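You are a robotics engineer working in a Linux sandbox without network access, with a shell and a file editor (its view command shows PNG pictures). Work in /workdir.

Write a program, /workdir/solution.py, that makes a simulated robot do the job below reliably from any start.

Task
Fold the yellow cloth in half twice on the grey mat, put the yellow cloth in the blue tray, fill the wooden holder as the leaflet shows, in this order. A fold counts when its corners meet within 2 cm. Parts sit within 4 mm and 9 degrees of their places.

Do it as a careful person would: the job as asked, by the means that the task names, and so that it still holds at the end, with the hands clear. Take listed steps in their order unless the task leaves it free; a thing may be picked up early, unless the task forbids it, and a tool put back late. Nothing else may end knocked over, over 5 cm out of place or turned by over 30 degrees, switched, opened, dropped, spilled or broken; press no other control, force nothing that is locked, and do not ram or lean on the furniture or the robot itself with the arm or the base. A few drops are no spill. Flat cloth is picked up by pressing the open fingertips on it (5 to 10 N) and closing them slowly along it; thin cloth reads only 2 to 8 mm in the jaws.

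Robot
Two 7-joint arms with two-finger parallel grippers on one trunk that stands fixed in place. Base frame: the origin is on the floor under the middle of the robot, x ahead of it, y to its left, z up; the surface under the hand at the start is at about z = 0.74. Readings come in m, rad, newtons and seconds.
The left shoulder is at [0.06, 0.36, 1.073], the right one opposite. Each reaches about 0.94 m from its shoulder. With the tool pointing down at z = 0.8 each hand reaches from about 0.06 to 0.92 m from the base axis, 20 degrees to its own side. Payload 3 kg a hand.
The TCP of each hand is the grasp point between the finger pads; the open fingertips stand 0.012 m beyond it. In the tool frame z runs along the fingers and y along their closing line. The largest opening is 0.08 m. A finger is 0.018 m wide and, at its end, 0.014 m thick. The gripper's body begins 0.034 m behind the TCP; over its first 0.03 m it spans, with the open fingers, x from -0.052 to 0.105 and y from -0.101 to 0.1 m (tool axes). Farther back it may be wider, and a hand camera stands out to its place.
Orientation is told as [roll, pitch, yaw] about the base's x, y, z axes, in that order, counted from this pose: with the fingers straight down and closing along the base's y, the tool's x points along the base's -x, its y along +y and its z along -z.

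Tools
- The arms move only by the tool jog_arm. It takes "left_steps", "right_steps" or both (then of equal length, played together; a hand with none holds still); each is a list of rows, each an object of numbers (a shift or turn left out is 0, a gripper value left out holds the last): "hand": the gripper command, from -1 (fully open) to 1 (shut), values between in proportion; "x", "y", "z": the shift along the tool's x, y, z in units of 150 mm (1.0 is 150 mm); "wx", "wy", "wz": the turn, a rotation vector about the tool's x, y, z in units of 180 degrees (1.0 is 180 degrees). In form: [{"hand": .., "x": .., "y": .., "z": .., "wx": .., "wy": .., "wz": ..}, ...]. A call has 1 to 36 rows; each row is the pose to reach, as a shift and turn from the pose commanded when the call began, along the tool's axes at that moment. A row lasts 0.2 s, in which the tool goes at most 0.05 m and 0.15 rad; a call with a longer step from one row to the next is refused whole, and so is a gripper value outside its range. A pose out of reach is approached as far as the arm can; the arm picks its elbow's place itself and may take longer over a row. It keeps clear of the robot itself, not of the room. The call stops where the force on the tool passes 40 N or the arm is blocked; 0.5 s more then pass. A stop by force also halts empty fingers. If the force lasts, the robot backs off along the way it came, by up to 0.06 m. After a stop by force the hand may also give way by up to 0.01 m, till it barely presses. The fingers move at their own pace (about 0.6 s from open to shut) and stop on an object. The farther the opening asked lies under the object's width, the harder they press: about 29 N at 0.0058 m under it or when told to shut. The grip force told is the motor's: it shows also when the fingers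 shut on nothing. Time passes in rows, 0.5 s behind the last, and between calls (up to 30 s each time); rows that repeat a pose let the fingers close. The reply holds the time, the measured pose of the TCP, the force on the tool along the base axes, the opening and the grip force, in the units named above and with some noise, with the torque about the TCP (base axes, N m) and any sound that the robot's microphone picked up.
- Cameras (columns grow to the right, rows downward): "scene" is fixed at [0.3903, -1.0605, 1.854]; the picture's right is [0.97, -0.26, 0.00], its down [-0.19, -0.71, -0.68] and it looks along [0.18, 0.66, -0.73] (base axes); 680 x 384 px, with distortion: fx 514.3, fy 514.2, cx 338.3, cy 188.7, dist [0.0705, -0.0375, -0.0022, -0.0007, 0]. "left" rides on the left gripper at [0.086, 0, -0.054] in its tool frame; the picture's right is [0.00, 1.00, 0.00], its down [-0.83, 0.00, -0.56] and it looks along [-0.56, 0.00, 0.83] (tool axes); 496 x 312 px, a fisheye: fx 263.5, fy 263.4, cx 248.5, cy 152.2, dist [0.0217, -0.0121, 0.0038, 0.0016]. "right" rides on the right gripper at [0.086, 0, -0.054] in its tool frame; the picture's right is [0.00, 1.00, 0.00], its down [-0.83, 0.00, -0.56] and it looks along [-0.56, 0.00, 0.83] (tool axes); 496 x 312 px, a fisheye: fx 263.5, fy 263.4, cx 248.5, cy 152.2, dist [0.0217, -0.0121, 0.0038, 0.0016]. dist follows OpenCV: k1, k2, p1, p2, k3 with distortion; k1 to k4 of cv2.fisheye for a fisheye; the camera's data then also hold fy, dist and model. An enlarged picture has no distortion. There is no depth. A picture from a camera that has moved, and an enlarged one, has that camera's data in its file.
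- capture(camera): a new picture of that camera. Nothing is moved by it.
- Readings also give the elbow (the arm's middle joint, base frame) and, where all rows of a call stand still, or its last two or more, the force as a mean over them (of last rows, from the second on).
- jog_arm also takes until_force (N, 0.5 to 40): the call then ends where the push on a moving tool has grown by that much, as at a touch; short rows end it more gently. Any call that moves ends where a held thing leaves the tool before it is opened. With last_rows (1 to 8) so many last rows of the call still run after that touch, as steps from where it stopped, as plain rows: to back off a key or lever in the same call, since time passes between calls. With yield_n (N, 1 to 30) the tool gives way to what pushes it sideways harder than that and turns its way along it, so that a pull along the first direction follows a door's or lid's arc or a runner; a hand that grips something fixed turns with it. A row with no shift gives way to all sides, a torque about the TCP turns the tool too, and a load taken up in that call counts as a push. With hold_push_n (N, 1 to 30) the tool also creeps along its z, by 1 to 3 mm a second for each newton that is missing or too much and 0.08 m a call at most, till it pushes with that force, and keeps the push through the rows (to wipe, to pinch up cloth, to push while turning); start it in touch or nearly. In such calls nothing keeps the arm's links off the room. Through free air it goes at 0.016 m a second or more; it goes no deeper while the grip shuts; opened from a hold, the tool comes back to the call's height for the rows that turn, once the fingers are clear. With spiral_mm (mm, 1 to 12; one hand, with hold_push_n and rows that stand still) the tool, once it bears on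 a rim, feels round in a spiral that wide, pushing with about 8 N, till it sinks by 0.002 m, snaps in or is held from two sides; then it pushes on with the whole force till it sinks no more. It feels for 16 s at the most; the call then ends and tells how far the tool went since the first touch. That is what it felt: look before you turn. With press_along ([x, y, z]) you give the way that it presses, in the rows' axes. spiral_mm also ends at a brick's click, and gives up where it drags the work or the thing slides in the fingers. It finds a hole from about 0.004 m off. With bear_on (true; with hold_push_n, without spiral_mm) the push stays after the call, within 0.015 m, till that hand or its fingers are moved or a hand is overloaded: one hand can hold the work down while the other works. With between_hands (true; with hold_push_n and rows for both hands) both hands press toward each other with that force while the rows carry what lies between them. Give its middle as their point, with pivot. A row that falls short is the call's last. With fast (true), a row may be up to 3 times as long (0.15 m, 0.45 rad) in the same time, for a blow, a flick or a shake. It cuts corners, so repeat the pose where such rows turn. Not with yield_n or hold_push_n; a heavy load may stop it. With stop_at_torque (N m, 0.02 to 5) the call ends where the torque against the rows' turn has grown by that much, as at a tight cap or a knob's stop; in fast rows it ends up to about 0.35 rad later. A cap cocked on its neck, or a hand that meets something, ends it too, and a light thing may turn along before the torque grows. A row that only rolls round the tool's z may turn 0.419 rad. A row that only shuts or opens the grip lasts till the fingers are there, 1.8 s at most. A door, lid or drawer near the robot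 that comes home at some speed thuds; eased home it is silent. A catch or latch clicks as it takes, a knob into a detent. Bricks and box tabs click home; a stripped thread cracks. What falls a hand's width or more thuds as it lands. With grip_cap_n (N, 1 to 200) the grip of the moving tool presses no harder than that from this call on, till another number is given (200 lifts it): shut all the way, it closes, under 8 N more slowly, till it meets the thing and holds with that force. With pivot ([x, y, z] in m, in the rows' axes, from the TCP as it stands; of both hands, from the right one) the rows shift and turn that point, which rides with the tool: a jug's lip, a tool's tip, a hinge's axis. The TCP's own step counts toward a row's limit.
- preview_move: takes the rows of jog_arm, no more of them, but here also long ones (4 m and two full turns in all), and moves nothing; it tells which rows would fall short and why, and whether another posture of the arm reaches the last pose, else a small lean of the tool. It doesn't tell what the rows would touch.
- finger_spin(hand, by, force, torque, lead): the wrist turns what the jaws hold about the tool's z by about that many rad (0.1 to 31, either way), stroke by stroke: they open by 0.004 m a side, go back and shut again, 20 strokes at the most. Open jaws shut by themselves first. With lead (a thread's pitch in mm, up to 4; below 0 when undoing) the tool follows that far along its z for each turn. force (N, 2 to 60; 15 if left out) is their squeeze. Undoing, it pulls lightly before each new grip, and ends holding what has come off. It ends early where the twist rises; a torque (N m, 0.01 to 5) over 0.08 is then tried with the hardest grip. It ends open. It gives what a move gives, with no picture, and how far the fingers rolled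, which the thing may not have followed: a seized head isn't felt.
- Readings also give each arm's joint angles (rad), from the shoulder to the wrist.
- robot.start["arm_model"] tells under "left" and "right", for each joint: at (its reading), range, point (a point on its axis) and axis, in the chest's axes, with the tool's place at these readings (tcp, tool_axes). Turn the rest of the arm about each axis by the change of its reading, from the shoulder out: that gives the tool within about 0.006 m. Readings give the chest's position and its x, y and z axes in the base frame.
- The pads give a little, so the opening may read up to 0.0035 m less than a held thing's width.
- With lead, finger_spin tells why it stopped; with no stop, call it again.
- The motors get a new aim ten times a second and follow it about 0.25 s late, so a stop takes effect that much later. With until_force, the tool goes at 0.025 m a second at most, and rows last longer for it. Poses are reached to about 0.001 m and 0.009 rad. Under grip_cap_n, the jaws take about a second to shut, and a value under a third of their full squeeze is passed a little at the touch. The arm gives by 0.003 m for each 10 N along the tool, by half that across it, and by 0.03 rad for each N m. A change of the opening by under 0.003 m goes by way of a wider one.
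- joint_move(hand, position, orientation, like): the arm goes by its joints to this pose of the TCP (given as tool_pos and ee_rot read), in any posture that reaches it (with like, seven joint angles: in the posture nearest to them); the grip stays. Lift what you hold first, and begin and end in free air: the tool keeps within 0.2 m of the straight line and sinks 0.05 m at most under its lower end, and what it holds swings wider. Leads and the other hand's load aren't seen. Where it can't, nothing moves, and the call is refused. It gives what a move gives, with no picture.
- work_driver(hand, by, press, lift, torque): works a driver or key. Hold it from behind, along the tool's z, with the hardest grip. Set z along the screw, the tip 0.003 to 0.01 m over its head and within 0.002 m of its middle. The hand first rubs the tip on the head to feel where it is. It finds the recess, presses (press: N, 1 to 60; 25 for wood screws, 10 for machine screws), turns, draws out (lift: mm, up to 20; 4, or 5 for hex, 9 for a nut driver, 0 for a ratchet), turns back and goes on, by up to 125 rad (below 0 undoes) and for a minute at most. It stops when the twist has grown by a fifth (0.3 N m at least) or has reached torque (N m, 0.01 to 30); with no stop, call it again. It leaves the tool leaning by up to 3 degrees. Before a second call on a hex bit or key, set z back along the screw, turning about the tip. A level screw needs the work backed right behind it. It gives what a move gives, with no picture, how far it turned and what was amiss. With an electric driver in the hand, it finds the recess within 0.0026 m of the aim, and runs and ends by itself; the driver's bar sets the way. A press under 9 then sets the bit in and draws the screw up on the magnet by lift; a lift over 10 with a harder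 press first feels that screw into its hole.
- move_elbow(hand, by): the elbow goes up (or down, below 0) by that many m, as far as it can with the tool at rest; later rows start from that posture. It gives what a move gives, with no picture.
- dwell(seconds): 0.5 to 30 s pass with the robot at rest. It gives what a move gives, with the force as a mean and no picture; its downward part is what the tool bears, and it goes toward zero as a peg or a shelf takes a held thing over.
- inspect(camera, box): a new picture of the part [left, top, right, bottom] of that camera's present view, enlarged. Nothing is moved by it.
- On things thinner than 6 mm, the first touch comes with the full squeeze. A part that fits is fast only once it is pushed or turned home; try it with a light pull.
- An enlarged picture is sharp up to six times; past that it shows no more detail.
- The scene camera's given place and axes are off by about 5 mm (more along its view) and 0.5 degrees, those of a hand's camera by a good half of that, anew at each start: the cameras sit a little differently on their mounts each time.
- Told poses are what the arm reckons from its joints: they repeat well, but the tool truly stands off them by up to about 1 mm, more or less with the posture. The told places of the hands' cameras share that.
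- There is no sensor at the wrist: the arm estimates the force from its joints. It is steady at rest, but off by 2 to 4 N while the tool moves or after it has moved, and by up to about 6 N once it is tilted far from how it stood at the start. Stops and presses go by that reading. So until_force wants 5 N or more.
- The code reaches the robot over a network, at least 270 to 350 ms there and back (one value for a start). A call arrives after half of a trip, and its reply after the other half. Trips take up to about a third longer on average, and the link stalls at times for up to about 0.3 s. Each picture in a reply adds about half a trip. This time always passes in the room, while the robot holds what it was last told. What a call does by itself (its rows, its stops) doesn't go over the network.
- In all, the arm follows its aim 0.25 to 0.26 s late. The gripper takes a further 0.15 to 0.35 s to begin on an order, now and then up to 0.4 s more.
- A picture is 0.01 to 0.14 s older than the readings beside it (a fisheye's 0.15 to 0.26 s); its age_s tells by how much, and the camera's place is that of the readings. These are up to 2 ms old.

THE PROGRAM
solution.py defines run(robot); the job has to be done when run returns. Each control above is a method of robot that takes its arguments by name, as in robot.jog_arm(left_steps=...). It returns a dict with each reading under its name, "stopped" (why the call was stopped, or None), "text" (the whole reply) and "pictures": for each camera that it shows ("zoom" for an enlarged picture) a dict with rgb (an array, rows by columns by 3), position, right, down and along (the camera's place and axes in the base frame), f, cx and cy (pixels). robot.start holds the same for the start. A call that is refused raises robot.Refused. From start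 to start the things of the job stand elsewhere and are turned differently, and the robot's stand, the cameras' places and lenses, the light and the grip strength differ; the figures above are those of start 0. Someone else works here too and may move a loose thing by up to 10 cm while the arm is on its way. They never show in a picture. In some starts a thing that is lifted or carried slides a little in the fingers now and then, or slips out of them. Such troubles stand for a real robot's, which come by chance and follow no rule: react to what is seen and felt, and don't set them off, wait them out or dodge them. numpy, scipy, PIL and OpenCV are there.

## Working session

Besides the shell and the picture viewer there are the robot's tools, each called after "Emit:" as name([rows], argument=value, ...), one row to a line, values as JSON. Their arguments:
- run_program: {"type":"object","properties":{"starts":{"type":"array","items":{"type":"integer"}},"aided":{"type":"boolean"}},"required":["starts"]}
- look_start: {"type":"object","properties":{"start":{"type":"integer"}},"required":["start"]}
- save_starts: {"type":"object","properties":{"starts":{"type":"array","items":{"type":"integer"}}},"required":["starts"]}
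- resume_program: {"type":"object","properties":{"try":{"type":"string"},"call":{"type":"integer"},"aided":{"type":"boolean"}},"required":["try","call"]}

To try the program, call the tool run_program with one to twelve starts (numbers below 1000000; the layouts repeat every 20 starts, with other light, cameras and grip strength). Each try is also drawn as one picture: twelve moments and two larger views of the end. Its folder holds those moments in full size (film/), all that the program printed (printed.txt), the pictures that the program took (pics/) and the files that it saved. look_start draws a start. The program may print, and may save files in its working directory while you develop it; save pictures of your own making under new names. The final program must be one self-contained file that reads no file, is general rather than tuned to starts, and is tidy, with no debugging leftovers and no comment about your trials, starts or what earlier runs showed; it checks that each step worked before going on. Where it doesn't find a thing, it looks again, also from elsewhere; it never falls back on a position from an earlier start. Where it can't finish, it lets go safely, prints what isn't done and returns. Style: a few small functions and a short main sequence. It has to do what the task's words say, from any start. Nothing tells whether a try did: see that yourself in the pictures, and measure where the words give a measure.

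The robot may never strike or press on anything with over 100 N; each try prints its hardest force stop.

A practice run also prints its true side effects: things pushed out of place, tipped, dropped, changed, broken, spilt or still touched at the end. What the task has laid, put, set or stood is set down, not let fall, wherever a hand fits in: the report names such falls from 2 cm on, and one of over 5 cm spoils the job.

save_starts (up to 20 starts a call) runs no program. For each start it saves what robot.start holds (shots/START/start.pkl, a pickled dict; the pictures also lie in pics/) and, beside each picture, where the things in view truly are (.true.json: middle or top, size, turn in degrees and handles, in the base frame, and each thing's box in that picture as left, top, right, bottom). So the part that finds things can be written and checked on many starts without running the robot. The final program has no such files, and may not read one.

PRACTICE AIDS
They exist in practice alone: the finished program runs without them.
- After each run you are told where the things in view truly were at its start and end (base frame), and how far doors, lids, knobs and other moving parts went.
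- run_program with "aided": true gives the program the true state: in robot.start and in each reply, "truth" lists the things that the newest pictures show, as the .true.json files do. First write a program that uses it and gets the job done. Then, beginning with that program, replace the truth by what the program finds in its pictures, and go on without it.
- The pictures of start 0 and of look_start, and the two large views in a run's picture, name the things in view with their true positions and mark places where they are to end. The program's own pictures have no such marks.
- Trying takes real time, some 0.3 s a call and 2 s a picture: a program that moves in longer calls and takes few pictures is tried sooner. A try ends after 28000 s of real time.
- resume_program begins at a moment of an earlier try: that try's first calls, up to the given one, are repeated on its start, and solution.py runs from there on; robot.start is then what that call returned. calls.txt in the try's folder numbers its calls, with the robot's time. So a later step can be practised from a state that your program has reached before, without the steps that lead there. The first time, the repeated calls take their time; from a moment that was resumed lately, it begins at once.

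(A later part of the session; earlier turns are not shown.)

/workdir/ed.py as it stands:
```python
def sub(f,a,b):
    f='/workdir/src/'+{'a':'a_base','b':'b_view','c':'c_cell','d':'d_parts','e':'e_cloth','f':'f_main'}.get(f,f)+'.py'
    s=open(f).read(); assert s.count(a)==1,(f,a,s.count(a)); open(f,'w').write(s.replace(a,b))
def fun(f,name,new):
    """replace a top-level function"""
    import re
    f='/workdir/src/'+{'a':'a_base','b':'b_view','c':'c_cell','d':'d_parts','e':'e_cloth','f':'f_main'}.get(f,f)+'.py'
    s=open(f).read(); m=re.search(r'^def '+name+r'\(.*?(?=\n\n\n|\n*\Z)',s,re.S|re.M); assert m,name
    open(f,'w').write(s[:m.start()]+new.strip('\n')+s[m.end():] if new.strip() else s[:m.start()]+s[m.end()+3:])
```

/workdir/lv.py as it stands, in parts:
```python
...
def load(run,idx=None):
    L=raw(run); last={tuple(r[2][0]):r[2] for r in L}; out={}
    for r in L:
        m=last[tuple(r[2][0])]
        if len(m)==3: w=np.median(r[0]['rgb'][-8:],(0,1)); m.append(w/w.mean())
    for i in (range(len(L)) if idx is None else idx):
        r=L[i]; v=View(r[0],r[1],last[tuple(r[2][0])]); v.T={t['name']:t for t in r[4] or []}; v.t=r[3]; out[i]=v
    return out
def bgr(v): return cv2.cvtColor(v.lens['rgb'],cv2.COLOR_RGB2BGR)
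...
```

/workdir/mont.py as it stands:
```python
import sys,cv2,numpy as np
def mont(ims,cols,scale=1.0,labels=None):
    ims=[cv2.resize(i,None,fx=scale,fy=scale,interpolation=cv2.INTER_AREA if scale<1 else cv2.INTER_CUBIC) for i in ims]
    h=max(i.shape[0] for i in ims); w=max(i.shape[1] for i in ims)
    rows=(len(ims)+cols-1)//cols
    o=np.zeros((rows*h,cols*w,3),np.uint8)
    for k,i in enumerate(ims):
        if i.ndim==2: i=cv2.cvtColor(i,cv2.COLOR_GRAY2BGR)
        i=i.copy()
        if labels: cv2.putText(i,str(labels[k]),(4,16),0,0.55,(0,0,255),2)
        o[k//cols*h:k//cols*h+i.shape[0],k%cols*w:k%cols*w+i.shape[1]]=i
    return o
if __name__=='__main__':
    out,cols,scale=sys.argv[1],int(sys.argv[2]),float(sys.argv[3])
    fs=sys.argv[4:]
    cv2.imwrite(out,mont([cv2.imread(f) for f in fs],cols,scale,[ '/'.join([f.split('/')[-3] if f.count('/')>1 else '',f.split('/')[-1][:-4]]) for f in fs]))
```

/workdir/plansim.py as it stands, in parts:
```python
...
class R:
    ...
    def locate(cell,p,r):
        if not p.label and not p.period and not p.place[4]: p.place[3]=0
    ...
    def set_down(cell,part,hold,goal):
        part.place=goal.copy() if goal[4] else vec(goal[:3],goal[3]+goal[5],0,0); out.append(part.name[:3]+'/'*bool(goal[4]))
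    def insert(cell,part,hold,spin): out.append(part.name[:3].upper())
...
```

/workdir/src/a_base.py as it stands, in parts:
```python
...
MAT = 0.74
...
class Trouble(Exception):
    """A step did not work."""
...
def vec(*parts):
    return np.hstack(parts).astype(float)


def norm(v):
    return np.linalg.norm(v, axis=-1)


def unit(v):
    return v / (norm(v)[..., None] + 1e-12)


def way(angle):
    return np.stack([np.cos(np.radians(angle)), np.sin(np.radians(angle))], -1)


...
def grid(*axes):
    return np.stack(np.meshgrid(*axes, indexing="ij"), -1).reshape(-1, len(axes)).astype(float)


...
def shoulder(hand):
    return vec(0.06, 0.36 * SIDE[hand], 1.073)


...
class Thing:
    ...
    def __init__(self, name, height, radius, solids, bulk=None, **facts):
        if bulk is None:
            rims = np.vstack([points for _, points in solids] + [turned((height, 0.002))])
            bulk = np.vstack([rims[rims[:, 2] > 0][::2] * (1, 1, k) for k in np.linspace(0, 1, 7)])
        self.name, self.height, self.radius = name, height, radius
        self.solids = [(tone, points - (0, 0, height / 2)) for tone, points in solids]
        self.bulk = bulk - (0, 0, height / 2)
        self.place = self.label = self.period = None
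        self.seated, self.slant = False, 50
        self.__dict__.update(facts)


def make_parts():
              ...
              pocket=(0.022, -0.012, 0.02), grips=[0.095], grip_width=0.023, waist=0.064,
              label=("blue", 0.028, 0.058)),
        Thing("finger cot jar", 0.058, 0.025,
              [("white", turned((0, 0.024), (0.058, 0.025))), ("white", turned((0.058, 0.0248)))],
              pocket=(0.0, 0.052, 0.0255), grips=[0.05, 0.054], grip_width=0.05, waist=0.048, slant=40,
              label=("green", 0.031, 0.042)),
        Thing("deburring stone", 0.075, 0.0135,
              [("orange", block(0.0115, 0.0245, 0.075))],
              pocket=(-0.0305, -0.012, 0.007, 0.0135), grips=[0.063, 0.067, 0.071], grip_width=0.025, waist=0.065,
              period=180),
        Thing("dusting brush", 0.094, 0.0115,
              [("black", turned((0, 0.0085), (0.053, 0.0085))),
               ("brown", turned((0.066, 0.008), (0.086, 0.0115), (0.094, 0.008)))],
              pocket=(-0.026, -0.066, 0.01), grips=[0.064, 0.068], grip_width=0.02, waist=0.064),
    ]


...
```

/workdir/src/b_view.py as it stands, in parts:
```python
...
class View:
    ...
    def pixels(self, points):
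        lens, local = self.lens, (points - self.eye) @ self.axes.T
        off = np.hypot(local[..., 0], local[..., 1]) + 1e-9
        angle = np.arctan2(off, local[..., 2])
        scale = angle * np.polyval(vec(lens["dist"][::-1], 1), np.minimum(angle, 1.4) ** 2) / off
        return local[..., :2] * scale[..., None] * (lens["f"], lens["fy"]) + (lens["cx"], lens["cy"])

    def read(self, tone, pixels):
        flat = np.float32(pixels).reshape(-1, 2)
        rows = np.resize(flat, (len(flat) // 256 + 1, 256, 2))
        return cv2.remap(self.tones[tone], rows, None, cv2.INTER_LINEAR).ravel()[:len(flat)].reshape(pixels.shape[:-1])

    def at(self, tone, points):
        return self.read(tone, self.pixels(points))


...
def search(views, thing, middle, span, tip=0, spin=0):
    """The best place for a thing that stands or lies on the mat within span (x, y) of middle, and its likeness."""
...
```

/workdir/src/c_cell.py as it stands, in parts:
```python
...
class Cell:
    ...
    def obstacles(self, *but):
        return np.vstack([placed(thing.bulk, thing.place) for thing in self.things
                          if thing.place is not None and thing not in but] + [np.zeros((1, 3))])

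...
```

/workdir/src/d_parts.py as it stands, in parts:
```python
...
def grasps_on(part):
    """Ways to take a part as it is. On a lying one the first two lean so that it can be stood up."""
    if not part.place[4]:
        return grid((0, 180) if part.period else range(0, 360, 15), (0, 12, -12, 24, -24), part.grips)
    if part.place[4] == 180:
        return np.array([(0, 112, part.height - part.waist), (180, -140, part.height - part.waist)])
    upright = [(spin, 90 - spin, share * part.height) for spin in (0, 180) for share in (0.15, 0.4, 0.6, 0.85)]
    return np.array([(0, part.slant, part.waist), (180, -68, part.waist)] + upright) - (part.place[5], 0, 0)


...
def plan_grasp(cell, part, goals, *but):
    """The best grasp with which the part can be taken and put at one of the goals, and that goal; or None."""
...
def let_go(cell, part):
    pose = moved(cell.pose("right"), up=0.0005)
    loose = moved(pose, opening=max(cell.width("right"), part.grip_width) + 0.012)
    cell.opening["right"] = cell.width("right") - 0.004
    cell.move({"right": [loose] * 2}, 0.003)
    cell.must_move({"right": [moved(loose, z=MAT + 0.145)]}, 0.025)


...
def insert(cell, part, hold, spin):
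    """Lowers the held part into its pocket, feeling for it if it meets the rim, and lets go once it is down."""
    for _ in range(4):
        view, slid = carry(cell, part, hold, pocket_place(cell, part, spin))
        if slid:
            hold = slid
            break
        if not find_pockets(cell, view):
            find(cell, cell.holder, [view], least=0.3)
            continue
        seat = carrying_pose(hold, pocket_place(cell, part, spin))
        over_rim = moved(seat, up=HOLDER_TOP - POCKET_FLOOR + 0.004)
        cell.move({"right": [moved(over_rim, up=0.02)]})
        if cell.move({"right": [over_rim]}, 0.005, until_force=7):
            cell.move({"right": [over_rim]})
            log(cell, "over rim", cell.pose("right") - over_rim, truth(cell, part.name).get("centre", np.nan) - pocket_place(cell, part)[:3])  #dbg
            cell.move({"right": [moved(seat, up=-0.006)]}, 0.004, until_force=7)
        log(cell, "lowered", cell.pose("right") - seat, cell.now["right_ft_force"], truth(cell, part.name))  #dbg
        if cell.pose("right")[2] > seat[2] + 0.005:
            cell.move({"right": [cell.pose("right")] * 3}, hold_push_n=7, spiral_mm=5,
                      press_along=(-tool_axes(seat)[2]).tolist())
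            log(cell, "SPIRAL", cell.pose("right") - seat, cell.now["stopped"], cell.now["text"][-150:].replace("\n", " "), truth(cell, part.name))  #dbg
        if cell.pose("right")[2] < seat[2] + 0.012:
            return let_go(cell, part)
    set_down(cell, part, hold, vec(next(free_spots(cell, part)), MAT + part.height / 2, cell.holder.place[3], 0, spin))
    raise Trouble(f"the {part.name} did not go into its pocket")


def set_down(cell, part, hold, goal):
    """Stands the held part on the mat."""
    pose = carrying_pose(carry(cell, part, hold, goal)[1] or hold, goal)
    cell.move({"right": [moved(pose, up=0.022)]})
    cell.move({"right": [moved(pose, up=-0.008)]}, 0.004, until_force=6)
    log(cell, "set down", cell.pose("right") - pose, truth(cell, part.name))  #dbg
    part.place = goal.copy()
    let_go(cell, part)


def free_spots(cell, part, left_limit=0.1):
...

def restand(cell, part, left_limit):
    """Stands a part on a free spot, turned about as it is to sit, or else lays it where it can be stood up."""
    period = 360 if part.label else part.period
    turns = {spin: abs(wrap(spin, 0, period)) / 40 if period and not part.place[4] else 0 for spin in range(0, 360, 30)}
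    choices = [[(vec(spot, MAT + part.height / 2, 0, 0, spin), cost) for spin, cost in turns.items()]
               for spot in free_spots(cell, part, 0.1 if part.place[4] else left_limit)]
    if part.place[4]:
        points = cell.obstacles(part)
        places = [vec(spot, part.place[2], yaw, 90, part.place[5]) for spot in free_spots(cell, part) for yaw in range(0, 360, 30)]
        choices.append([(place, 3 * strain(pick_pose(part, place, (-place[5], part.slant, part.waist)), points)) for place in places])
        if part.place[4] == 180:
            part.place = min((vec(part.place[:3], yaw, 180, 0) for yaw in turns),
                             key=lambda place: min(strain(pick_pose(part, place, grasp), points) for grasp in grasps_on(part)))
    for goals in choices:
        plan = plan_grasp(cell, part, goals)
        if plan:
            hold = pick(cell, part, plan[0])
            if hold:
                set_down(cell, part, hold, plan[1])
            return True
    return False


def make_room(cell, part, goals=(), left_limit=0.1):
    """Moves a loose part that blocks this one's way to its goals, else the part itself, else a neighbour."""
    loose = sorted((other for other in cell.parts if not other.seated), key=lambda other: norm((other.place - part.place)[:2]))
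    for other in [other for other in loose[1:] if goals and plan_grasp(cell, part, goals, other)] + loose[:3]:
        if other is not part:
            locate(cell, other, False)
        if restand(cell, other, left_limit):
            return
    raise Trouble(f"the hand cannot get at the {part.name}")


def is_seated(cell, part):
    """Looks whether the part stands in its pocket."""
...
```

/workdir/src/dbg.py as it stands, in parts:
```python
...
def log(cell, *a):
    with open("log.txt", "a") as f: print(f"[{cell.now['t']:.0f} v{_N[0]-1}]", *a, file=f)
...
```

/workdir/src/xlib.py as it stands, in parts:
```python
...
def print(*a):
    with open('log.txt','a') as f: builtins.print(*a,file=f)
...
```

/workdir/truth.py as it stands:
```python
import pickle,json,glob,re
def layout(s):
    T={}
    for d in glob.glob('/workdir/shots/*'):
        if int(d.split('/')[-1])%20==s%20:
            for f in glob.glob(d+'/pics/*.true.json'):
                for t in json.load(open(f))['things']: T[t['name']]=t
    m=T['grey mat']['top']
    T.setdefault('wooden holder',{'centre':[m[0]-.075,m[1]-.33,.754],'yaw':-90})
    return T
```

```bash
cd /workdir && cat > p.py <<'EOF'
from ed import *
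sub('a','pocket=(-0.0305, -0.012','pocket=(-0.0296, -0.012')
sub('a','self.seated, self.slant = False, 50','self.seated, self.slant, self.stands = False, 50, []')
sub('d','''    part.place = goal.copy()
    let_go(cell, part)
''','''    part.place = goal.copy()
    part.stands.append(goal[:2])
    let_go(cell, part)
''')
sub('d','''    upright = [(spin, 90 - spin, share * part.height) for spin in (0, 180) for share in (0.15, 0.4, 0.6, 0.85)]
''','''    upright = [(spin, 90 - spin + lean, share * part.height) for spin, lean, share in grid((0, 180), (0, 25, -25), (0.15, 0.4, 0.6, 0.85))]
''')
fun('d','free_spots','''
def free_spots(cell, part, left_limit=0.1, shunned=()):
    """Good spots on the mat, the best first: right of the limit, in easy reach, with room around them and not used yet."""
    spots = grid(cell.front + np.arange(0.06, 0.33, 0.01), np.arange(cell.right_end + 0.06, 0.1, 0.01))
    room = cKDTree(np.vstack([cell.obstacles(part)[:, :2], cell.cloth])).query(spots)[0] - part.radius
    for place in [other.place for other in cell.parts if other.place[4] and other is not part] + list(shunned):
        room = np.minimum(room, norm(spots - place[:2]) - 0.11)
    if len(cell.cloth) > 2:
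        room -= [cv2.pointPolygonTest(np.float32(cell.cloth), tuple(spot), False) > 0 for spot in spots]
    inland = np.minimum(spots[:, 0] - cell.front, spots[:, 1] - cell.right_end)
    excess = np.maximum(spots[:, 1] + part.radius - left_limit, norm(spots - shoulder("right")[:2]) - 0.76).clip(0)
    marks = room.clip(max=0.06) + 0.2 * inland.clip(max=0.11) - 0.05 * norm(spots - part.place[:2]) - 9 * excess
    marks -= 0.01 * sum(norm(spots - stand) < 0.05 for stand in part.stands)
    fair = marks.max() - 0.025
    while marks.max() > fair:
        best = spots[marks.argmax()]
        marks -= norm(spots - best) < 0.05
        yield best
''')
sub('d','def restand(cell, part, left_limit):','def restand(cell, part, left_limit, shunned):')
sub('d','free_spots(cell, part, 0.1 if part.place[4] else left_limit)]','free_spots(cell, part, 0.1 if part.place[4] else left_limit, shunned)]')
fun('d','make_room','''
def make_room(cell, part, goals=(), left_limit=0.1):
    """Moves a loose part that blocks this one's way to its goals, else the part itself, else a neighbour; each in its turn."""
    loose = sorted((other for other in cell.parts if not other.seated), key=lambda other: norm((other.place - part.place)[:2]))
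    blocking = [other for other in loose[1:] if goals and len(other.stands) < 3 and plan_grasp(cell, part, goals, other)]
    for other in blocking + [part] + sorted(loose[1:], key=lambda other: len(other.stands) // 2):
        if other is not part:
            locate(cell, other, False)
        if restand(cell, other, left_limit, [part.place] * (other is not part)):
            return
    raise Trouble(f"the hand cannot get at the {part.name}")
''')
EOF
PYTHONPATH=. python3 p.py; sed -i "s/out.append(part.name\[:3\]+'\/'\*bool(goal\[4\]))/out.append(part.name[:3]+'\/'*bool(goal[4])); part.stands.append(goal[:2])/" plansim.py
(OMP_NUM_THREADS=1 timeout 500 python3 plansim.py 60 140 > ps_a.txt 2>&1 &); OMP_NUM_THREADS=1 timeout 500 python3 plansim.py 140 220 > ps_b.txt 2>&1; wc -l ps_?.txt; cat ps_a.txt ps_b.txt | awk 'NF>18 || /FAIL/ || /!/ || $1==64 || $1==67 || $1==70'
```

```text
  72 ps_a.txt
  80 ps_b.txt
 152 total
60 _cle ~cle cle cle deb | _oil dus deb dus fin fin cle oil/ oil OIL CLE FIN DEB DUS 13
64 deb ~oil | OIL CLE _fin _fin fin dus FIN DEB DUS 5
67 _cle deb ~cle deb dus dus oil oil fin fin dus dus deb deb FAIL lane [[0.16, 0.11, 0.0, 0.0], [0.282, 0.611, 294.21, 90.0], [0.26, 0.13, 0.0, 0.0], [0.14, 0.29, 180.0, 0.0], [0.09, 0.41, 0.0, 0.0]] 11
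70 deb | OIL CLE ~dus _dus FIN DEB ! ! ! ! ! ! ! ! ! ! ! ! ! ! FAIL the dusting brush is not in the holder [[0.193, 0.272, 84.609, 90.0]] 16
98 cle ~deb deb _dus dus/ dus dus oil | OIL CLE FIN _deb deb/ deb DEB DUS 10
118 cle deb _dus deb oil dus/ dus dus | _oil ~oil oil/ oil OIL CLE FIN DEB DUS 8
157 cle _deb oil ~deb deb/ deb deb | _oil dus cle fin fin dus deb cle fin fin dus dus cle cle FAIL the oil bottle is not in the holder [[0.291, 0.179, 185.814, 90.0], [0.15, 0.08, 0.0, 0.0], [0.11, 0.21, 0.0, 0.0], [0.15, 0.44, 30.0, 0.0], [0.1, 0.31, 0.0, 0.0]] 21
177 cle deb _oil oil oil | _oil dus fin cle oil/ oil ~oil OIL CLE FIN DEB DUS 8
214 ~fin fin deb | OIL _cle cle CLE FIN DEB _dus ! ! ! ! ! ! ! ! ! ! ! ! ! FAIL the dusting brush is not in the holder [[0.183, 0.279, 272.468, 90.0]] 15
```

```bash
cd /workdir; grep -c "" /dev/null; grep "other arm" runs/0[45]*/log.txt | cut -c1-520; for d in runs/04[89]_* runs/05[0-9]_*; do s=${d##*start}; if [ $((s%20)) = 0 ] && [ -f $d/log.txt ]; then r=${d#runs/}; python3 sm.py ${r%%_*} $s; fi; done; awk '$1>108 && $1<130' runs/059_start2500/joints.txt | cut -c1-260
```

```text
0
runs/043_start2248/log.txt:[594 v68] STOP stopped in row 3 (left hand): the arm was blocked (arm near the other arm); the commanded pose is now the measured one
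runs/043_start2248/log.txt:[614 v71] LAG [[-0.014, -0.013, -0.043, -0.121, -1.854, -0.669], [0.01, 0.002, -0.04, -0.123, 1.149, -0.223]] ['left hand out of reach, approached as far as the arm can: row 1 (row 1: the arm would meet the other arm; short by 0.005 m and 0.0 rad)'] {'left': array([   0.8288,    0.1474,    0.772 , -144.211 ,    3.0265,   -7.6049,    0.044 ]), 'right': array([ 0.7399,  0.0792,  0.772 , 35.789 ,  8.3524,  3.7998,  0.044 ])} [[-0.255, 1.499, 1.216, 0.86, -1.218, 1.218, -1.972], [0.559, 1.084
runs/047_start2302/log.txt:[112 v14] STOP stopped in row 2 (left hand): the arm was blocked (arm near the other arm); the commanded pose is now the measured one
runs/049_start2360/log.txt:[116 v15] STOP stopped in row 12 (left hand): the arm was blocked (arm near the other arm); the commanded pose is now the measured one
runs/049_start2367/log.txt:[82 v11] STOP stopped in row 2 (left hand): the arm was blocked (arm near the other arm); the commanded pose is now the measured one
runs/049_start2367/log.txt:[84 v11] STOP stopped in row 4 (left hand): the arm was blocked (arm near the other arm); the commanded pose is now the measured one
runs/049_start2367/log.txt:[85 v11] STOP stopped in row 2 (left hand): the arm was blocked (arm near the other arm); the commanded pose is now the measured one
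runs/049_start2367/log.txt:[86 v11] STOP stopped in row 2 (left hand): the arm was blocked (arm near the other arm); the commanded pose is now the measured one
runs/049_start2370/log.txt:[485 v50] LAG [[0.0, 0.001, -0.019, 0.055, 0.171, -0.017], [0.0, -0.001, -0.0, 0.021, -0.057, 0.006]] ['right hand out of reach, approached as far as the arm can: row 19 (row 19: the arm would meet the other arm; short by 0.02 m and 0.0 rad)'] {'right': array([ 0.4882, -0.0238,  0.7662, 84.4515,  0.    ,  0.    ,  0.08  ]), 'left': array([  0.4998,   0.0957,   0.7662, -95.5485,   0.    ,   0.    ,   0.08  ])} [[-0.026, 0.641, 0.635, 2.171, -0.735, 0.557, -0.309], [-2.131, -0.553, 2.744, 2
runs/050_start2367/log.txt:[84 v11] STOP stopped in row 12 (left hand): the arm was blocked (arm near the other arm); the commanded {} [([0.166, 0.606, 0.117, 2.018, -0.007, 0.49, -1.285], [-0.141, 0.281, 0.424, 1.847, -0.037, 1.011, -1.283], [0.6386, 0.1856, 0.7908], [0.663, 0.193, 1.0289], [-1.1, -0.3, -0.5], [-0.9, 0.6, -0.1]), ([0.323, 0.953, 0.358, 1.426, -0.333, 0.771, -0.824], [0.302, 0.693, 0.443, 1.243, -0.227, 1.208, -0.86], [0.6581, 0.0612, 0.7905], [0.667, 0.0722, 1.0287], [1.0, -0.1, 1.1], [-1.9, 0.2, 
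runs/051_start2403/log.txt:[535 v67] LAG [[0.058, 0.002, 0.122, 0.171, -10.011, -2.206], [0.053, -0.001, 0.111, -0.178, -8.978, 1.98]] ['left hand out of reach, approached as far as the arm can: row 9 (row 9: the arm would meet the other arm; short by 0.014 m and 0.017 rad)'] {'left': array([  0.68 ,   0.156,   1.08 , -90.   ,   0.   ,  -5.   ,   0.   ]), 'right': array([ 0.68 ,  0.034,  1.08 , 90.   ,  0.   ,  5.   ,  0.   ])} [[-0.096, 0.241, 0.452, 2.154, -0.204, 0.599, -1.079], [0.365, 0.473, 0.286, 1.744, -0.2
runs/051_start2403/log.txt:[648 v78] STOP stopped in row 6 (right hand): the arm was blocked (forearm on the other arm); the command {} [([-0.572, 0.449, 1.038, 1.67, -0.312, 1.213, -1.056], [-0.494, -0.012, 0.843, 2.039, 0.113, 1.08, -1.271], [0.6689, 0.1556, 1.0909], [0.5767, 0.1552, 1.0891], [1.9, -18.8, 0.1], [1.4, -11.7, 0.6]), ([0.312, 0.567, 0.347, 1.258, -0.113, 1.29, -0.946], [0.284, 0.286, 0.394, 1.682, -0.035, 1.131, -0.899], [0.6683, 0.0349, 1.0904], [0.5772, 0.0357, 1.0901], [-0.1, 20.5, 0.2], [0.9, 11
runs/051_start2403/log.txt:[649 v78] STOP stopped in row 1 (left hand): the arm was blocked (forearm on the other arm); the commande {} [([-0.494, -0.012, 0.843, 2.039, 0.113, 1.08, -1.271], [-0.494, -0.01, 0.843, 2.039, 0.115, 1.08, -1.271], [0.5767, 0.1552, 1.0891], [0.5762, 0.1539, 1.0893], [1.4, -11.7, 0.6], [1.3, -7.4, -0.1]), ([0.284, 0.286, 0.394, 1.682, -0.035, 1.131, -0.899], [0.283, 0.284, 0.394, 1.684, -0.033, 1.127, -0.897], [0.5772, 0.0357, 1.0901], [0.5771, 0.0356, 1.0905], [0.9, 11.8, -0.8], [-0.2, 7
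runs/052_start2407/log.txt:[84 v11] STOP stopped in row 2 (left hand): the arm was blocked (arm near the other arm); the commanded  {} [([0.154, 0.607, 0.127, 2.016, 0.005, 0.487, -1.297], [0.15, 0.593, 0.131, 2.018, 0.003, 0.496, -1.295], [0.6401, 0.1855, 0.7916], [0.6405, 0.1842, 0.799], [-0.6, -1.1, 1.3], [-0.4, -1.2, 1.6]), ([0.342, 0.951, 0.333, 1.422, -0.3, 0.768, -0.85], [0.34, 0.939, 0.337, 1.424, -0.298, 0.773, -0.85], [0.6586, 0.0613, 0.7897], [0.6585, 0.0632, 0.7978], [0.9, -1.7, -0.4], [0.4, 0.1, 1.5])]
runs/052_start2421/log.txt:[406 v52] LAG [[0.06, 0.001, 0.122, -0.082, -10.194, -2.019], [0.053, -0.002, 0.111, 0.148, -8.824, 2.204]] ['left hand out of reach, approached as far as the arm can: row 9 (row 9: the arm would meet the other arm; short by 0.014 m and 0.017 rad)'] {'left': array([  0.6302,   0.1478,   1.08  , -90.    ,   0.    ,  -5.    ,   0.    ]), 'right': array([ 0.6302,  0.0222,  1.08  , 90.    ,  0.    ,  5.    ,  0.    ])} [[0.276, 0.099, 0.12, 2.321, -0.061, 0.539, -1.124], [0.304, 0.349, 0.367,
runs/059_start2500/log.txt:[123 v15] STOP stopped in row 9 (left hand): the arm was blocked (arm near the other arm); the commanded  {'hold_push_n': 7} [([0.161, 0.648, 0.136, 2.073, -0.031, 0.417, -1.59], [0.126, 0.665, 0.168, 2.04, -0.096, 0.435, -1.536], [0.6114, 0.1815, 0.756], [0.6197, 0.1797, 0.7563], [-0.4, -0.7, 6.0], [0.0, 0.1, 2.2])]
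runs/059_start2500/log.txt:[464 v59] LAG [[0.017, 0.0, 0.034, -0.214, -2.819, -0.482], [0.01, -0.001, 0.022, 0.174, -1.9, 0.708]] ['left hand out of reach, approached as far as the arm can: row 13 (row 13: the arm would meet the other arm; short by 0.014 m and 0.017 rad)'] {'left': array([  0.58  ,   0.1521,   1.08  , -90.    ,   0.    ,  -5.    ,   0.    ]), 'right': array([ 0.58  ,  0.0279,  1.08  , 90.    ,  0.    ,  5.    ,  0.    ])} [[1.766, -0.105, -1.368, 2.18, -0.065, 0.908, -1.133], [0.01, 0.321, 0.703, 1
2320 0 14 v12:o0.27 SP !pinch_missed_the_cloth v16:o0.22 SP v21:o0.7 SW v22:o0.79 F1 w1.9/1.9 v36:(4,8,288) TU v38:(4,8,289) F2 w3.1/2.4 UNWIND@397 v50:(2,5,17) ST w5.0 v57:(4,4,19)
2340 0 14 v12:o0.27 SP v19:o0.63 SW v20:o0.72 STOP@189 !cleaner_bottle_slipped v27:o0.72 F1 w1.7/1.4 UNWIND@304 v41:(3,10,296) TU v43:(5,13,294) F2 w2.6/2.3 UNWIND@396 v55:(2,2,15) ST w4.9 v62:(2,4,17)
2360 1 14 v12:o0.27 SP STOP@116 !pinch_was_stopped v18:o0.59 SW v19:o0.6 SW v20:o0.69 SP v25:o0.96 SW v26:o0.96 F1 w1.9/1.8 v41:(6,11,299) TU v43:(5,9,296) F2 w1.8/2.4 w2.3/2.5 UNWIND@451 v61:(4,8,11) ST w4.1 v69:(6,9,18)
2360 v12:o0.27 SP v21:o0.54 SW v22:o0.56
2400 v12:o0.27 SP v17:o0.69 SW v18:o0.8 F1 w1.8/1.6 v33:(2,11,294) TU v35:(2,12,293) F2 w2.4/2.3 UNWIND@343 v52:(3,6,17) ST w5.0 v60:(3,7,20)
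2400 0 9 v12:o0.27 SP v17:o0.74 SW v18:o0.8 F1 w1.8/1.6 v33:(2,10,292) TU v35:(2,9,292) F2 w2.3/2.4 UNWIND@351 v52:(2,5,9) ST w4.1 v60:(2,6,12)
2440 
2440 
2440 
2500 v12:o0.27 SP STOP@123 !pinch_was_stopped v18:o0.56 SP v23:o0.59 SP v32:o0.72 SW v33:o0.79 SW v34:o0.85 F1 w1.7/2.0 UNWIND@394 v49:(3,3,296) TU v51:(4,4,295) F2 w2.3/2.6 SHORT@466 v68:(2,6,13) ST w4.9 v76:(2,4,13)
109.6 111.3 [] l [0.5984, 0.1937, 0.7921] [0.168, 0.525, 0.119, 2.162, -0.023, 0.443, -1.588] [-0.6, -0.6, -0.1] r [0.5553, 0.063, 0.7899] [0.541, 0.709, 0.168, 1.84, -0.18, 0.55, -0.443] [-0.6, 1.4, -1.7] 
112.7 114.7 [] l [0.5862, 0.2235, 0.8224] [0.031, 0.422, 0.199, 2.236, 0.082, 0.499, -1.745] [0.0, 0.2, 0.1] r [0.5555, 0.0629, 0.7899] [0.541, 0.709, 0.168, 1.84, -0.18, 0.55, -0.443] [-0.8, 1.0, -0.2] 
114.7 117.4 [] l [0.6115, 0.182, 0.772] [0.159, 0.607, 0.136, 2.086, -0.024, 0.447, -1.593] [0.8, -0.2, 0.6] r [0.5553, 0.0631, 0.79] [0.541, 0.709, 0.168, 1.84, -0.18, 0.55, -0.443] [-1.1, 0.7, -1.2] 
117.4 119.8 ['until_force'] l [0.6109, 0.1814, 0.7562] [0.161, 0.646, 0.136, 2.077, -0.031, 0.415, -1.59] [-2.3, -0.1, 4.4] r [0.5553, 0.0631, 0.79] [0.541, 0.709, 0.168, 1.84, -0.18, 0.55, -0.443] [-0.5, 0.1, -1.3] stopped in row 7 (left hand): the force on t
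119.8 120.8 [] l [0.6114, 0.1815, 0.756] [0.161, 0.648, 0.136, 2.073, -0.031, 0.417, -1.59] [-0.4, -0.7, 6.0] r [0.5553, 0.0631, 0.79] [0.541, 0.709, 0.168, 1.84, -0.18, 0.55, -0.443] [-0.2, 0.0, -1.2] 
120.8 123.4 ['hold_push_n'] l [0.6197, 0.1797, 0.7563] [0.126, 0.665, 0.168, 2.04, -0.096, 0.435, -1.536] [0.0, 0.1, 2.2] r [0.5554, 0.0633, 0.7899] [0.541, 0.709, 0.168, 1.838, -0.18, 0.55, -0.443] [0.2, 0.0, -1.0] stopped in row 9 (left hand): the arm was bl
123.4 128.9 [] l [0.5703, 0.1503, 1.0896] [-1.251, 0.216, 1.686, 2.049, -0.159, 1.087, -1.063] [0.2, 0.9, -1.2] r [0.57, 0.0296, 1.0899] [0.339, 0.255, 0.332, 1.714, -0.019, 1.133, -0.906] [-0.8, 0.8, 0.0] 
128.9 129.9 [] l [0.5699, 0.1516, 1.0894] [-1.258, 0.227, 1.693, 2.051, -0.159, 1.087, -1.066] [1.2, -0.2, -0.7] r [0.5695, 0.0277, 1.0899] [0.333, 0.253, 0.332, 1.717, -0.009, 1.134, -0.915] [-0.9, 0.4, -0.3] 
129.9 131.7 [] l [0.5701, 0.1539, 1.0905] [-1.276, 0.227, 1.709, 2.053, -0.169, 1.091, -1.063] [1.3, -0.3, -1.8] r [0.5701, 0.025, 1.0903] [0.33, 0.241, 0.33, 1.733, -0.009, 1.119, -0.92] [-1.2, 0.5, 0.9] 
```

```bash
cd /workdir && python3 - <<'EOF'
import glob,re,numpy as np
rows=[]
for d in sorted(glob.glob('runs/05[0-9]_*')):
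    try: J=open(d+'/joints.txt').read().split('\n'); L=open(d+'/log.txt').read().split('\n')
    except: continue
    n=0
    for i,l in enumerate(L):
        if 'STEP spread' in l: n+=1
        m=re.search(r'^\[(\d+) .*PINCH \[(.*?)\]',l)
        if m and ',' in m[2]:
            t=int(m[1]); j=min((x for x in J if x),key=lambda x:abs(float(x.split()[1])-t))
            p=[np.array(eval(x)) for x in re.findall(r' [lr] (\[.*?\])',j)]
            nx=[x for x in L[i:] if 'LOOK' in x][:1]
            rows.append((round(float(np.linalg.norm(p[0]-p[1])),3),int(d[-4:])%20,d[5:8],n,m[2],re.search(r'open (\S+)',nx[0])[1] if nx else ''))
for r in sorted(rows): print(*r)
EOF
```

```text
0.11 3 051 5 0.0, 0.0025 0.37
0.112 3 051 3 0.0043, 0.0062 0.45
0.112 12 052 2 0.0036, 0.0053 0.42
0.112 12 052 3 0.0026, 0.0031 
0.113 3 051 4 0.0022, 0.0031 0.43
0.122 7 052 1 0.0028, 0.0028 0.78
0.126 7 050 1 0.003, 0.0026 0.78
0.131 12 052 1 0.0024, 0.0036 0.83
0.132 12 059 1 0.0023, 0.003 0.77
0.135 12 050 1 0.0022, 0.0034 0.76
0.136 0 051 1 0.0022, 0.0029 0.69
0.136 0 052 1 0.0014, 0.0027 0.74
0.137 0 050 1 0.0023, 0.0026 0.54
0.137 0 059 2 0.0035, 0.0029 0.59
0.138 0 059 1 0.0, 0.0029 0.56
0.139 14 059 1 0.002, 0.0029 0.89
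0.14 14 051 1 0.0024, 0.003 0.83
0.141 10 050 1 0.0021, 0.0023 0.89
0.143 18 059 1 0.0025, 0.003 0.78
0.144 9 052 1 0.0023, 0.0031 0.8
0.144 10 052 1 0.0026, 0.0026 0.84
0.144 16 051 1 0.0029, 0.003 0.98
0.144 16 059 1 0.0023, 0.0034 0.78
0.145 10 050 1 0.0023, 0.0023 0.76
0.145 10 051 1 0.0026, 0.0026 0.87
0.146 3 052 1 0.0022, 0.0028 0.97
0.146 17 050 1 0.0028, 0.0028 0.73
0.146 17 059 1 0.0029, 0.0029 0.81
0.147 3 051 1 0.0019, 0.0025 0.84
0.147 18 052 1 0.0028, 0.0028 0.81
0.148 3 059 1 0.0029, 0.0029 0.77
0.149 5 051 1 0.0027, 0.0023 0.84
0.149 17 052 1 0.0032, 0.0032 0.7
0.15 0 059 3 0.0023, 0.0029 0.72
0.151 19 059 1 0.0023, 0.0027 0.86
0.152 2 050 1 0.0027, 0.0033 0.72
0.152 8 050 1 0.0025, 0.0024 0.8
0.152 8 051 1 0.0024, 0.0026 0.84
0.153 2 051 1 0.0024, 0.0028 0.7
0.153 2 052 1 0.0028, 0.0028 0.72
0.153 2 059 1 0.0027, 0.0033 0.7
0.158 11 051 1 0.0027, 0.003 0.78
0.16 4 052 1 0.0016, 0.0032 0.77
0.161 1 059 1 0.0023, 0.0025 0.66
0.161 4 050 1 0.0024, 0.003 0.77
0.162 1 050 1 0.0025, 0.0025 0.75
0.162 1 050 1 0.0029, 0.0026 0.73
0.163 1 052 1 0.0021, 0.0031 0.71
0.164 1 051 1 0.0026, 0.0029 0.79
0.165 6 050 1 0.0029, 0.0027 0.77
0.166 13 051 1 0.0029, 0.0029 0.85
0.166 13 059 1 0.0027, 0.0025 0.94
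0.167 15 051 1 0.0026, 0.0032 0.82
0.17 15 059 1 0.0031, 0.0029 0.77
0.185 3 051 6 0.0015, 0.0019 0.7
0.225 3 051 7 0.0025, 0.0019 0.88
0.23 12 059 2 0.003, 0.0026 0.82
0.255 3 051 2 0.0031, 0.0028 0.76
```

```bash
cd /workdir && cat lv.py; cat tv.py; grep -n "STEP spread" -A6 runs/059_start2500/log.txt | head -12 | cut -c1-200; awk '$1>92 && $1<112' runs/059_start2500/joints.txt | sed -E 's/\] \[[^]]*\] \[/] [/g' | cut -c1-200
```

```text
import pickle,glob,cv2,numpy as np,time,sys
from mont import mont
exec(''.join(open(f).read() for f in sorted(glob.glob('/workdir/src/[a-f]_*.py'))))
np.set_printoptions(precision=4,suppress=True,linewidth=200)
def log(cell,*a): pass
def seen(*a): pass
def truth(*a): return {}
def raw(run):
    f=open(glob.glob(f'/workdir/runs/{run}/views.pkl')[0],'rb'); L=[]
    while True:
        try: L.append(pickle.load(f))
        except EOFError: return L
def load(run,idx=None):
    L=raw(run); last={tuple(r[2][0]):r[2] for r in L}; out={}
    for r in L:
        m=last[tuple(r[2][0])]
        if len(m)==3: w=np.median(r[0]['rgb'][-8:],(0,1)); m.append(w/w.mean())
    for i in (range(len(L)) if idx is None else idx):
        r=L[i]; v=View(r[0],r[1],last[tuple(r[2][0])]); v.T={t['name']:t for t in r[4] or []}; v.t=r[3]; out[i]=v
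    return out
def bgr(v): return cv2.cvtColor(v.lens['rgb'],cv2.COLOR_RGB2BGR)
def draw(im,v,thing,place,col=(255,0,255)):
    for _,p in thing.solids: cv2.polylines(im,[cv2.convexHull((v.pixels(placed(p,place))*16).round().astype(np.int32))],True,col,1,cv2.LINE_AA,4)
    return im
def shade(v):
    im=bgr(v); e=cv2.Canny((v.tones['clear']*255).astype(np.uint8),50,100); im[e>0]=(0,255,0); return im
if __name__=='__main__':
    ims=[];lab=[]
    for a in sys.argv[2:]:
        run,idx=a.split(':'); run=run.replace('/','_start')
        for i,v in load(run,[int(k) for k in idx.split(',')]).items(): ims.append(bgr(v)); lab.append(f'{a.split(":")[0]} v{i}')
    c=int(sys.argv[1]); cv2.imwrite('v/a.png',mont(ims,c,min(1,3.2/c),lab))
"""tv.py cols half run/start:idx,... : rectified top views with the true corners numbered"""
from lv import *
ims=[];lab=[]; h=float(sys.argv[2]); N=int(1600/max(6,int(sys.argv[1])))
for a in sys.argv[3:]:
    run,idx=a.split(':'); run=run.replace('/','_start')
    for i,v in load(run,[int(k) for k in idx.split(',')]).items():
        t=v.T.get('yellow cloth'); m=np.array(t['centre']); s=np.linspace(h,-h,N)
        P=v.pixels(grid(m[0]+s,m[1]+s,[MAT+.002]).reshape(N,N,3)).astype(np.float32); im=cv2.remap(bgr(v),P,None,1); im=np.uint8(((im/np.percentile(im,99))**1.8*240).clip(0,255))
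        for k,p in enumerate(v.pixels(np.array(t['own_corners']))):
            r,c=np.unravel_index(norm(P-p).argmin(),(N,N)); cv2.circle(im,(int(c),int(r)),2,(255,0,255),-1); cv2.putText(im,str(k),(int(c)+3,int(r)),0,.4,(255,0,255))
        ims.append(im); lab.append(f'{run[-4:]} v{i}')
cv2.imwrite('v/a.png',mont(ims,int(sys.argv[1]),1,lab))
25:[94 v12] STEP spread
26-[111 v14] LAG [[0.0, 0.0, 0.003, -0.001, -0.055, 0.017], [-0.001, 0.002, 0.004, -0.003, 0.109, -0.035]] [] {'left': array([   0.5986,    0.1939,    0.7953, -107.6946,   -0.0527,   -2.9904,    0.   
27-[113 v14] PINCH [0.0, 0.0029] | 652,119,1 681,60,1 535,33,49 622,211,2 top 67 open 0.23 d 66 97 204
28-[123 v15] STOP stopped in row 9 (left hand): the arm was blocked (arm near the other arm); the commanded  {'hold_push_n': 7} [([0.161, 0.648, 0.136, 2.073, -0.031, 0.417, -1.59], [0.126, 0.665, 0.1
29-[123 v15] TROUBLE the pinch was stopped
30-[130 v15] pull 0.125 [-0.2  0.4] [0.002, 0.0029]
31-[132 v15] pull 0.13 [-0.3  0.5] [0.002, 0.0029]
--
41:[162 v18] STEP spread
42-[180 v20] LAG [[0.0, 0.0, 0.003, 0.0, 0.073, 0.106], [-0.001, 0.001, 0.005, -0.006, 0.227, -0.032]] [] {'left': array([  0.5569,   0.1783,   0.7946, -97.9475,   0.6652,  -3.1013,   0.    ]), 'right
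43-[181 v20] PINCH [0.0035, 0.0029] | 529,91,77 533,24,38 779,-20,15 647,202,1 top 77 open 0.49 d 78 179 280
44-[186 v20] pull 0.125 [-1.3 -0.4] [0.0035, 0.0029]
94.0 99.3 [] l [0.5863, 0.2237, 0.8218] [-0.8, 0.1, -1.4] r [0.5292, 0.0479, 0.8218] [0.5, -0.6, -1.0] 
99.3 102.3 [] l [0.5785, 0.2003, 0.7723] [0.0, -0.6, 0.2] r [0.5334, 0.0699, 0.772] [-0.5, -0.7, -0.1] 
102.3 104.8 ['until_force'] l [0.5794, 0.2004, 0.7563] [-0.8, -1.2, 1.9] r [0.5338, 0.0701, 0.7542] [-0.8, -0.1, -0.6] stopped in row 8 (left hand): the force on the tool changed 
104.8 106.0 [] l [0.5791, 0.2006, 0.7559] [-0.6, -1.5, 3.9] r [0.5342, 0.0701, 0.7537] [-1.3, 0.4, 1.0] 
106.0 109.6 ['hold_push_n'] l [0.5986, 0.1939, 0.7553] [-3.6, 1.1, 6.6] r [0.5541, 0.0647, 0.7536] [-3.1, 1.8, 7.0] 
109.6 111.3 [] l [0.5984, 0.1937, 0.7921] [-0.6, -0.6, -0.1] r [0.5553, 0.063, 0.7899] [-0.6, 1.4, -1.7] 
```

```bash
cd /workdir && cat > q.py <<'EOF'
from lv import *
ims=[];lab=[]
for run,idx,tcp,yaw in (("059_start2500",[13,15],(0.5791,0.2006),-17.7),):
    for i,v in load(run,idx).items():
        im=cv2.resize(bgr(v),None,fx=1.6,fy=1.6)
        for s in (-1,1):
            pts=np.array([vec(vec(tcp)+way(yaw)*s*a+way(yaw+90)*b,MAT+.003) for a,b in ((.022,-.009),(.022,.009),(.036,.009),(.036,-.009))])
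            cv2.polylines(im,[np.int32(v.pixels(pts)*1.6)],True,(255,0,255),1)
        ims.append(im);lab.append(str(i))
cv2.imwrite('v/a.png',np.hstack(ims))
EOF
python3 q.py
```

```text
(no output)
```

View /workdir/v/a.png

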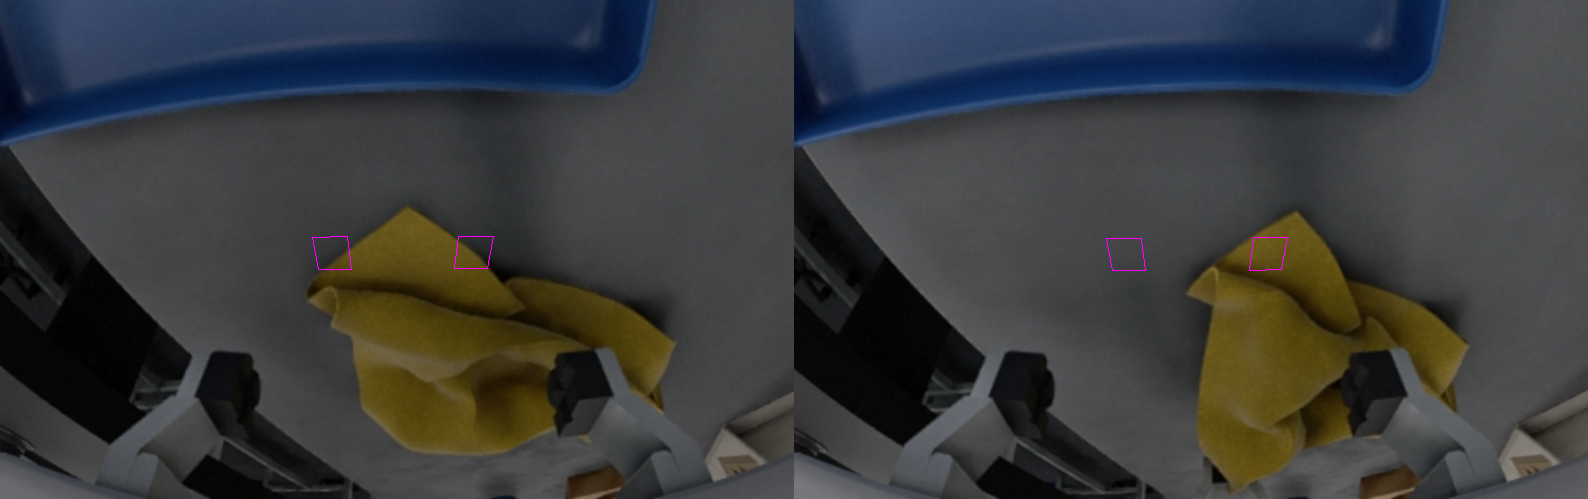

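```bash
cd /workdir && cat > q.py <<'EOF'
from lv import *
import re
rows=[]
for d in sorted(glob.glob('runs/05[0129]_*')):
    J=[x for x in open(d+'/joints.txt').read().split('\n') if x]; L=open(d+'/log.txt').read().split('\n')
    todo=[]
    for i,l in enumerate(L):
        m=re.search(r'^\[(\d+) v(\d+).*PINCH \[(.*?)\]',l)
        if m and ',' in m[3]:
            t=int(m[1]); k=max(k for k,x in enumerate(J) if 'hold_push' in x and float(x.split()[1])<t+.6)
            todo.append((int(m[2]),k,eval('['+m[3]+']')))
    V=load(d[5:],[v-h for v,_,_ in todo for h in (0,1)])
    for n,(v,k,w) in enumerate(todo):
        P=[[np.array(eval(x)) for x in re.findall(r' [lr] (\[.*?\])',J[q])] for q in (k-1,k)]
        inward=unit((P[1][0]-P[0][0]+P[1][1]-P[0][1])[:2])
        for h in (0,1):
            a=np.arange(0,.06,.001); y=V[v-1+h].at('yellow',np.c_[P[0][h][:2]+a[:,None]*inward,np.full(60,MAT+.002)])>.45
            rows.append((int(np.argmin(np.append(y,0))),w[h],int(d[-4:])%20,'lr'[h],n,d[5:8]))
for r in sorted(rows): print(*r,end=' | ')
EOF
python3 q.py
```

```text
0 0.0 3 l 4 051 | 0 0.0025 13 r 0 059 | 0 0.0027 0 r 0 052 | 0 0.0029 0 r 0 051 | 0 0.0029 13 r 0 051 | 18 0.0053 12 r 1 052 | 19 0.0027 6 r 0 050 | 22 0.0032 17 r 0 052 | 24 0.0029 17 r 0 059 | 25 0.0028 17 r 0 050 | 26 0.0029 15 r 0 059 | 26 0.0032 4 r 0 052 | 27 0.0032 15 r 0 051 | 28 0.0019 3 r 5 051 | 28 0.0023 10 r 0 050 | 28 0.003 16 r 0 051 | 28 0.0034 16 r 0 059 | 29 0.0022 0 l 0 051 | 29 0.0023 0 l 0 050 | 29 0.003 4 r 0 050 | 30 0.0 0 l 0 059 | 30 0.0014 0 l 0 052 | 30 0.0026 10 r 0 051 | 31 0.0031 9 r 0 052 | 32 0.0023 0 l 2 059 | 33 0.0029 3 r 0 059 | 33 0.003 11 r 0 051 | 34 0.0025 3 r 0 051 | 34 0.0029 1 r 0 051 | 34 0.0031 1 r 0 052 | 35 0.0025 1 r 0 050 | 36 0.0023 5 r 0 051 | 36 0.0028 3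 r 0 052 | 36 0.003 14 r 0 051 | 36 0.003 18 r 0 059 | 37 0.0026 1 r 0 050 | 38 0.0027 19 r 0 059 | 38 0.0029 14 r 0 059 | 39 0.003 12 r 0 059 | 39 0.0034 12 r 0 050 | 40 0.0022 12 l 0 050 | 40 0.0025 1 r 0 059 | 40 0.0029 0 r 0 059 | 40 0.0036 12 r 0 052 | 42 0.0024 12 l 0 052 | 42 0.0026 0 r 0 050 | 43 0.0023 12 l 0 059 | 43 0.0026 7 r 0 050 | 44 0.0024 4 l 0 050 | 44 0.0028 18 l 0 052 | 44 0.0028 18 r 0 052 | 45 0.0024 8 r 0 050 | 45 0.0028 7 r 0 052 | 46 0.0025 18 l 0 059 | 46 0.0026 8 r 0 051 | 46 0.0026 10 r 0 052 | 46 0.0033 2 r 0 050 | 48 0.0016 4 l 0 052 | 48 0.0027 5 l 0 051 | 48 0.0028 2 r 0 051 | 49 0.0033 2 r 0 059 | 50 0.0026 15 l 0 051 | 50 0.0029 6 l 0 050 | 51 0.0023 10 l 0 050 | 51 0.0023 10 r 0 050 | 51 0.0028 2 r 0 052 | 52 0.0023 1 l 0 059 | 52 0.0023 19 l 0 059 | 52 0.0025 8 l 0 050 | 52 0.0031 15 l 0 059 | 53 0.0024 8 l 0 051 | 53 0.0027 13 l 0 059 | 54 0.002 14 l 0 059 | 55 0.0024 14 l 0 051 | 56 0.0029 1 l 0 050 | 57 0.0022 3 l 0 052 | 57 0.0026 1 l 0 051 | 58 0.0023 9 l 0 052 | 58 0.0027 11 l 0 051 | 58 0.0029 17 l 0 059 | 59 0.0019 3 l 0 051 | 60 0.0015 3 l 5 051 | 60 0.0019 3 r 6 051 | 60 0.0021 1 l 0 052 | 60 0.0021 10 l 0 050 | 60 0.0022 3 l 3 051 | 60 0.0023 16 l 0 059 | 60 0.0024 2 l 0 051 | 60 0.0025 1 l 0 050 | 60 0.0025 3 l 6 051 | 60 0.0025 3 r 4 051 | 60 0.0026 10 l 0 051 | 60 0.0026 10 l 0 052 | 60 0.0026 12 l 2 052 | 60 0.0026 12 r 1 059 | 60 0.0027 2 l 0 050 | 60 0.0027 2 l 0 059 | 60 0.0028 2 l 0 052 | 60 0.0028 3 r 1 051 | 60 0.0028 7 l 0 052 | 60 0.0028 17 l 0 050 | 60 0.0029 0 r 1 059 | 60 0.0029 0 r 2 059 | 60 0.0029 3 l 0 059 | 60 0.0029 13 l 0 051 | 60 0.0029 16 l 0 051 | 60 0.003 7 l 0 050 | 60 0.003 12 l 1 059 | 60 0.0031 3 l 1 051 | 60 0.0031 3 r 3 051 | 60 0.0031 12 r 2 052 | 60 0.0032 17 l 0 052 | 60 0.0035 0 l 1 059 |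 60 0.0036 12 l 1 052 | 60 0.0043 3 l 2 051 | 60 0.0062 3 r 2 051 | 
```

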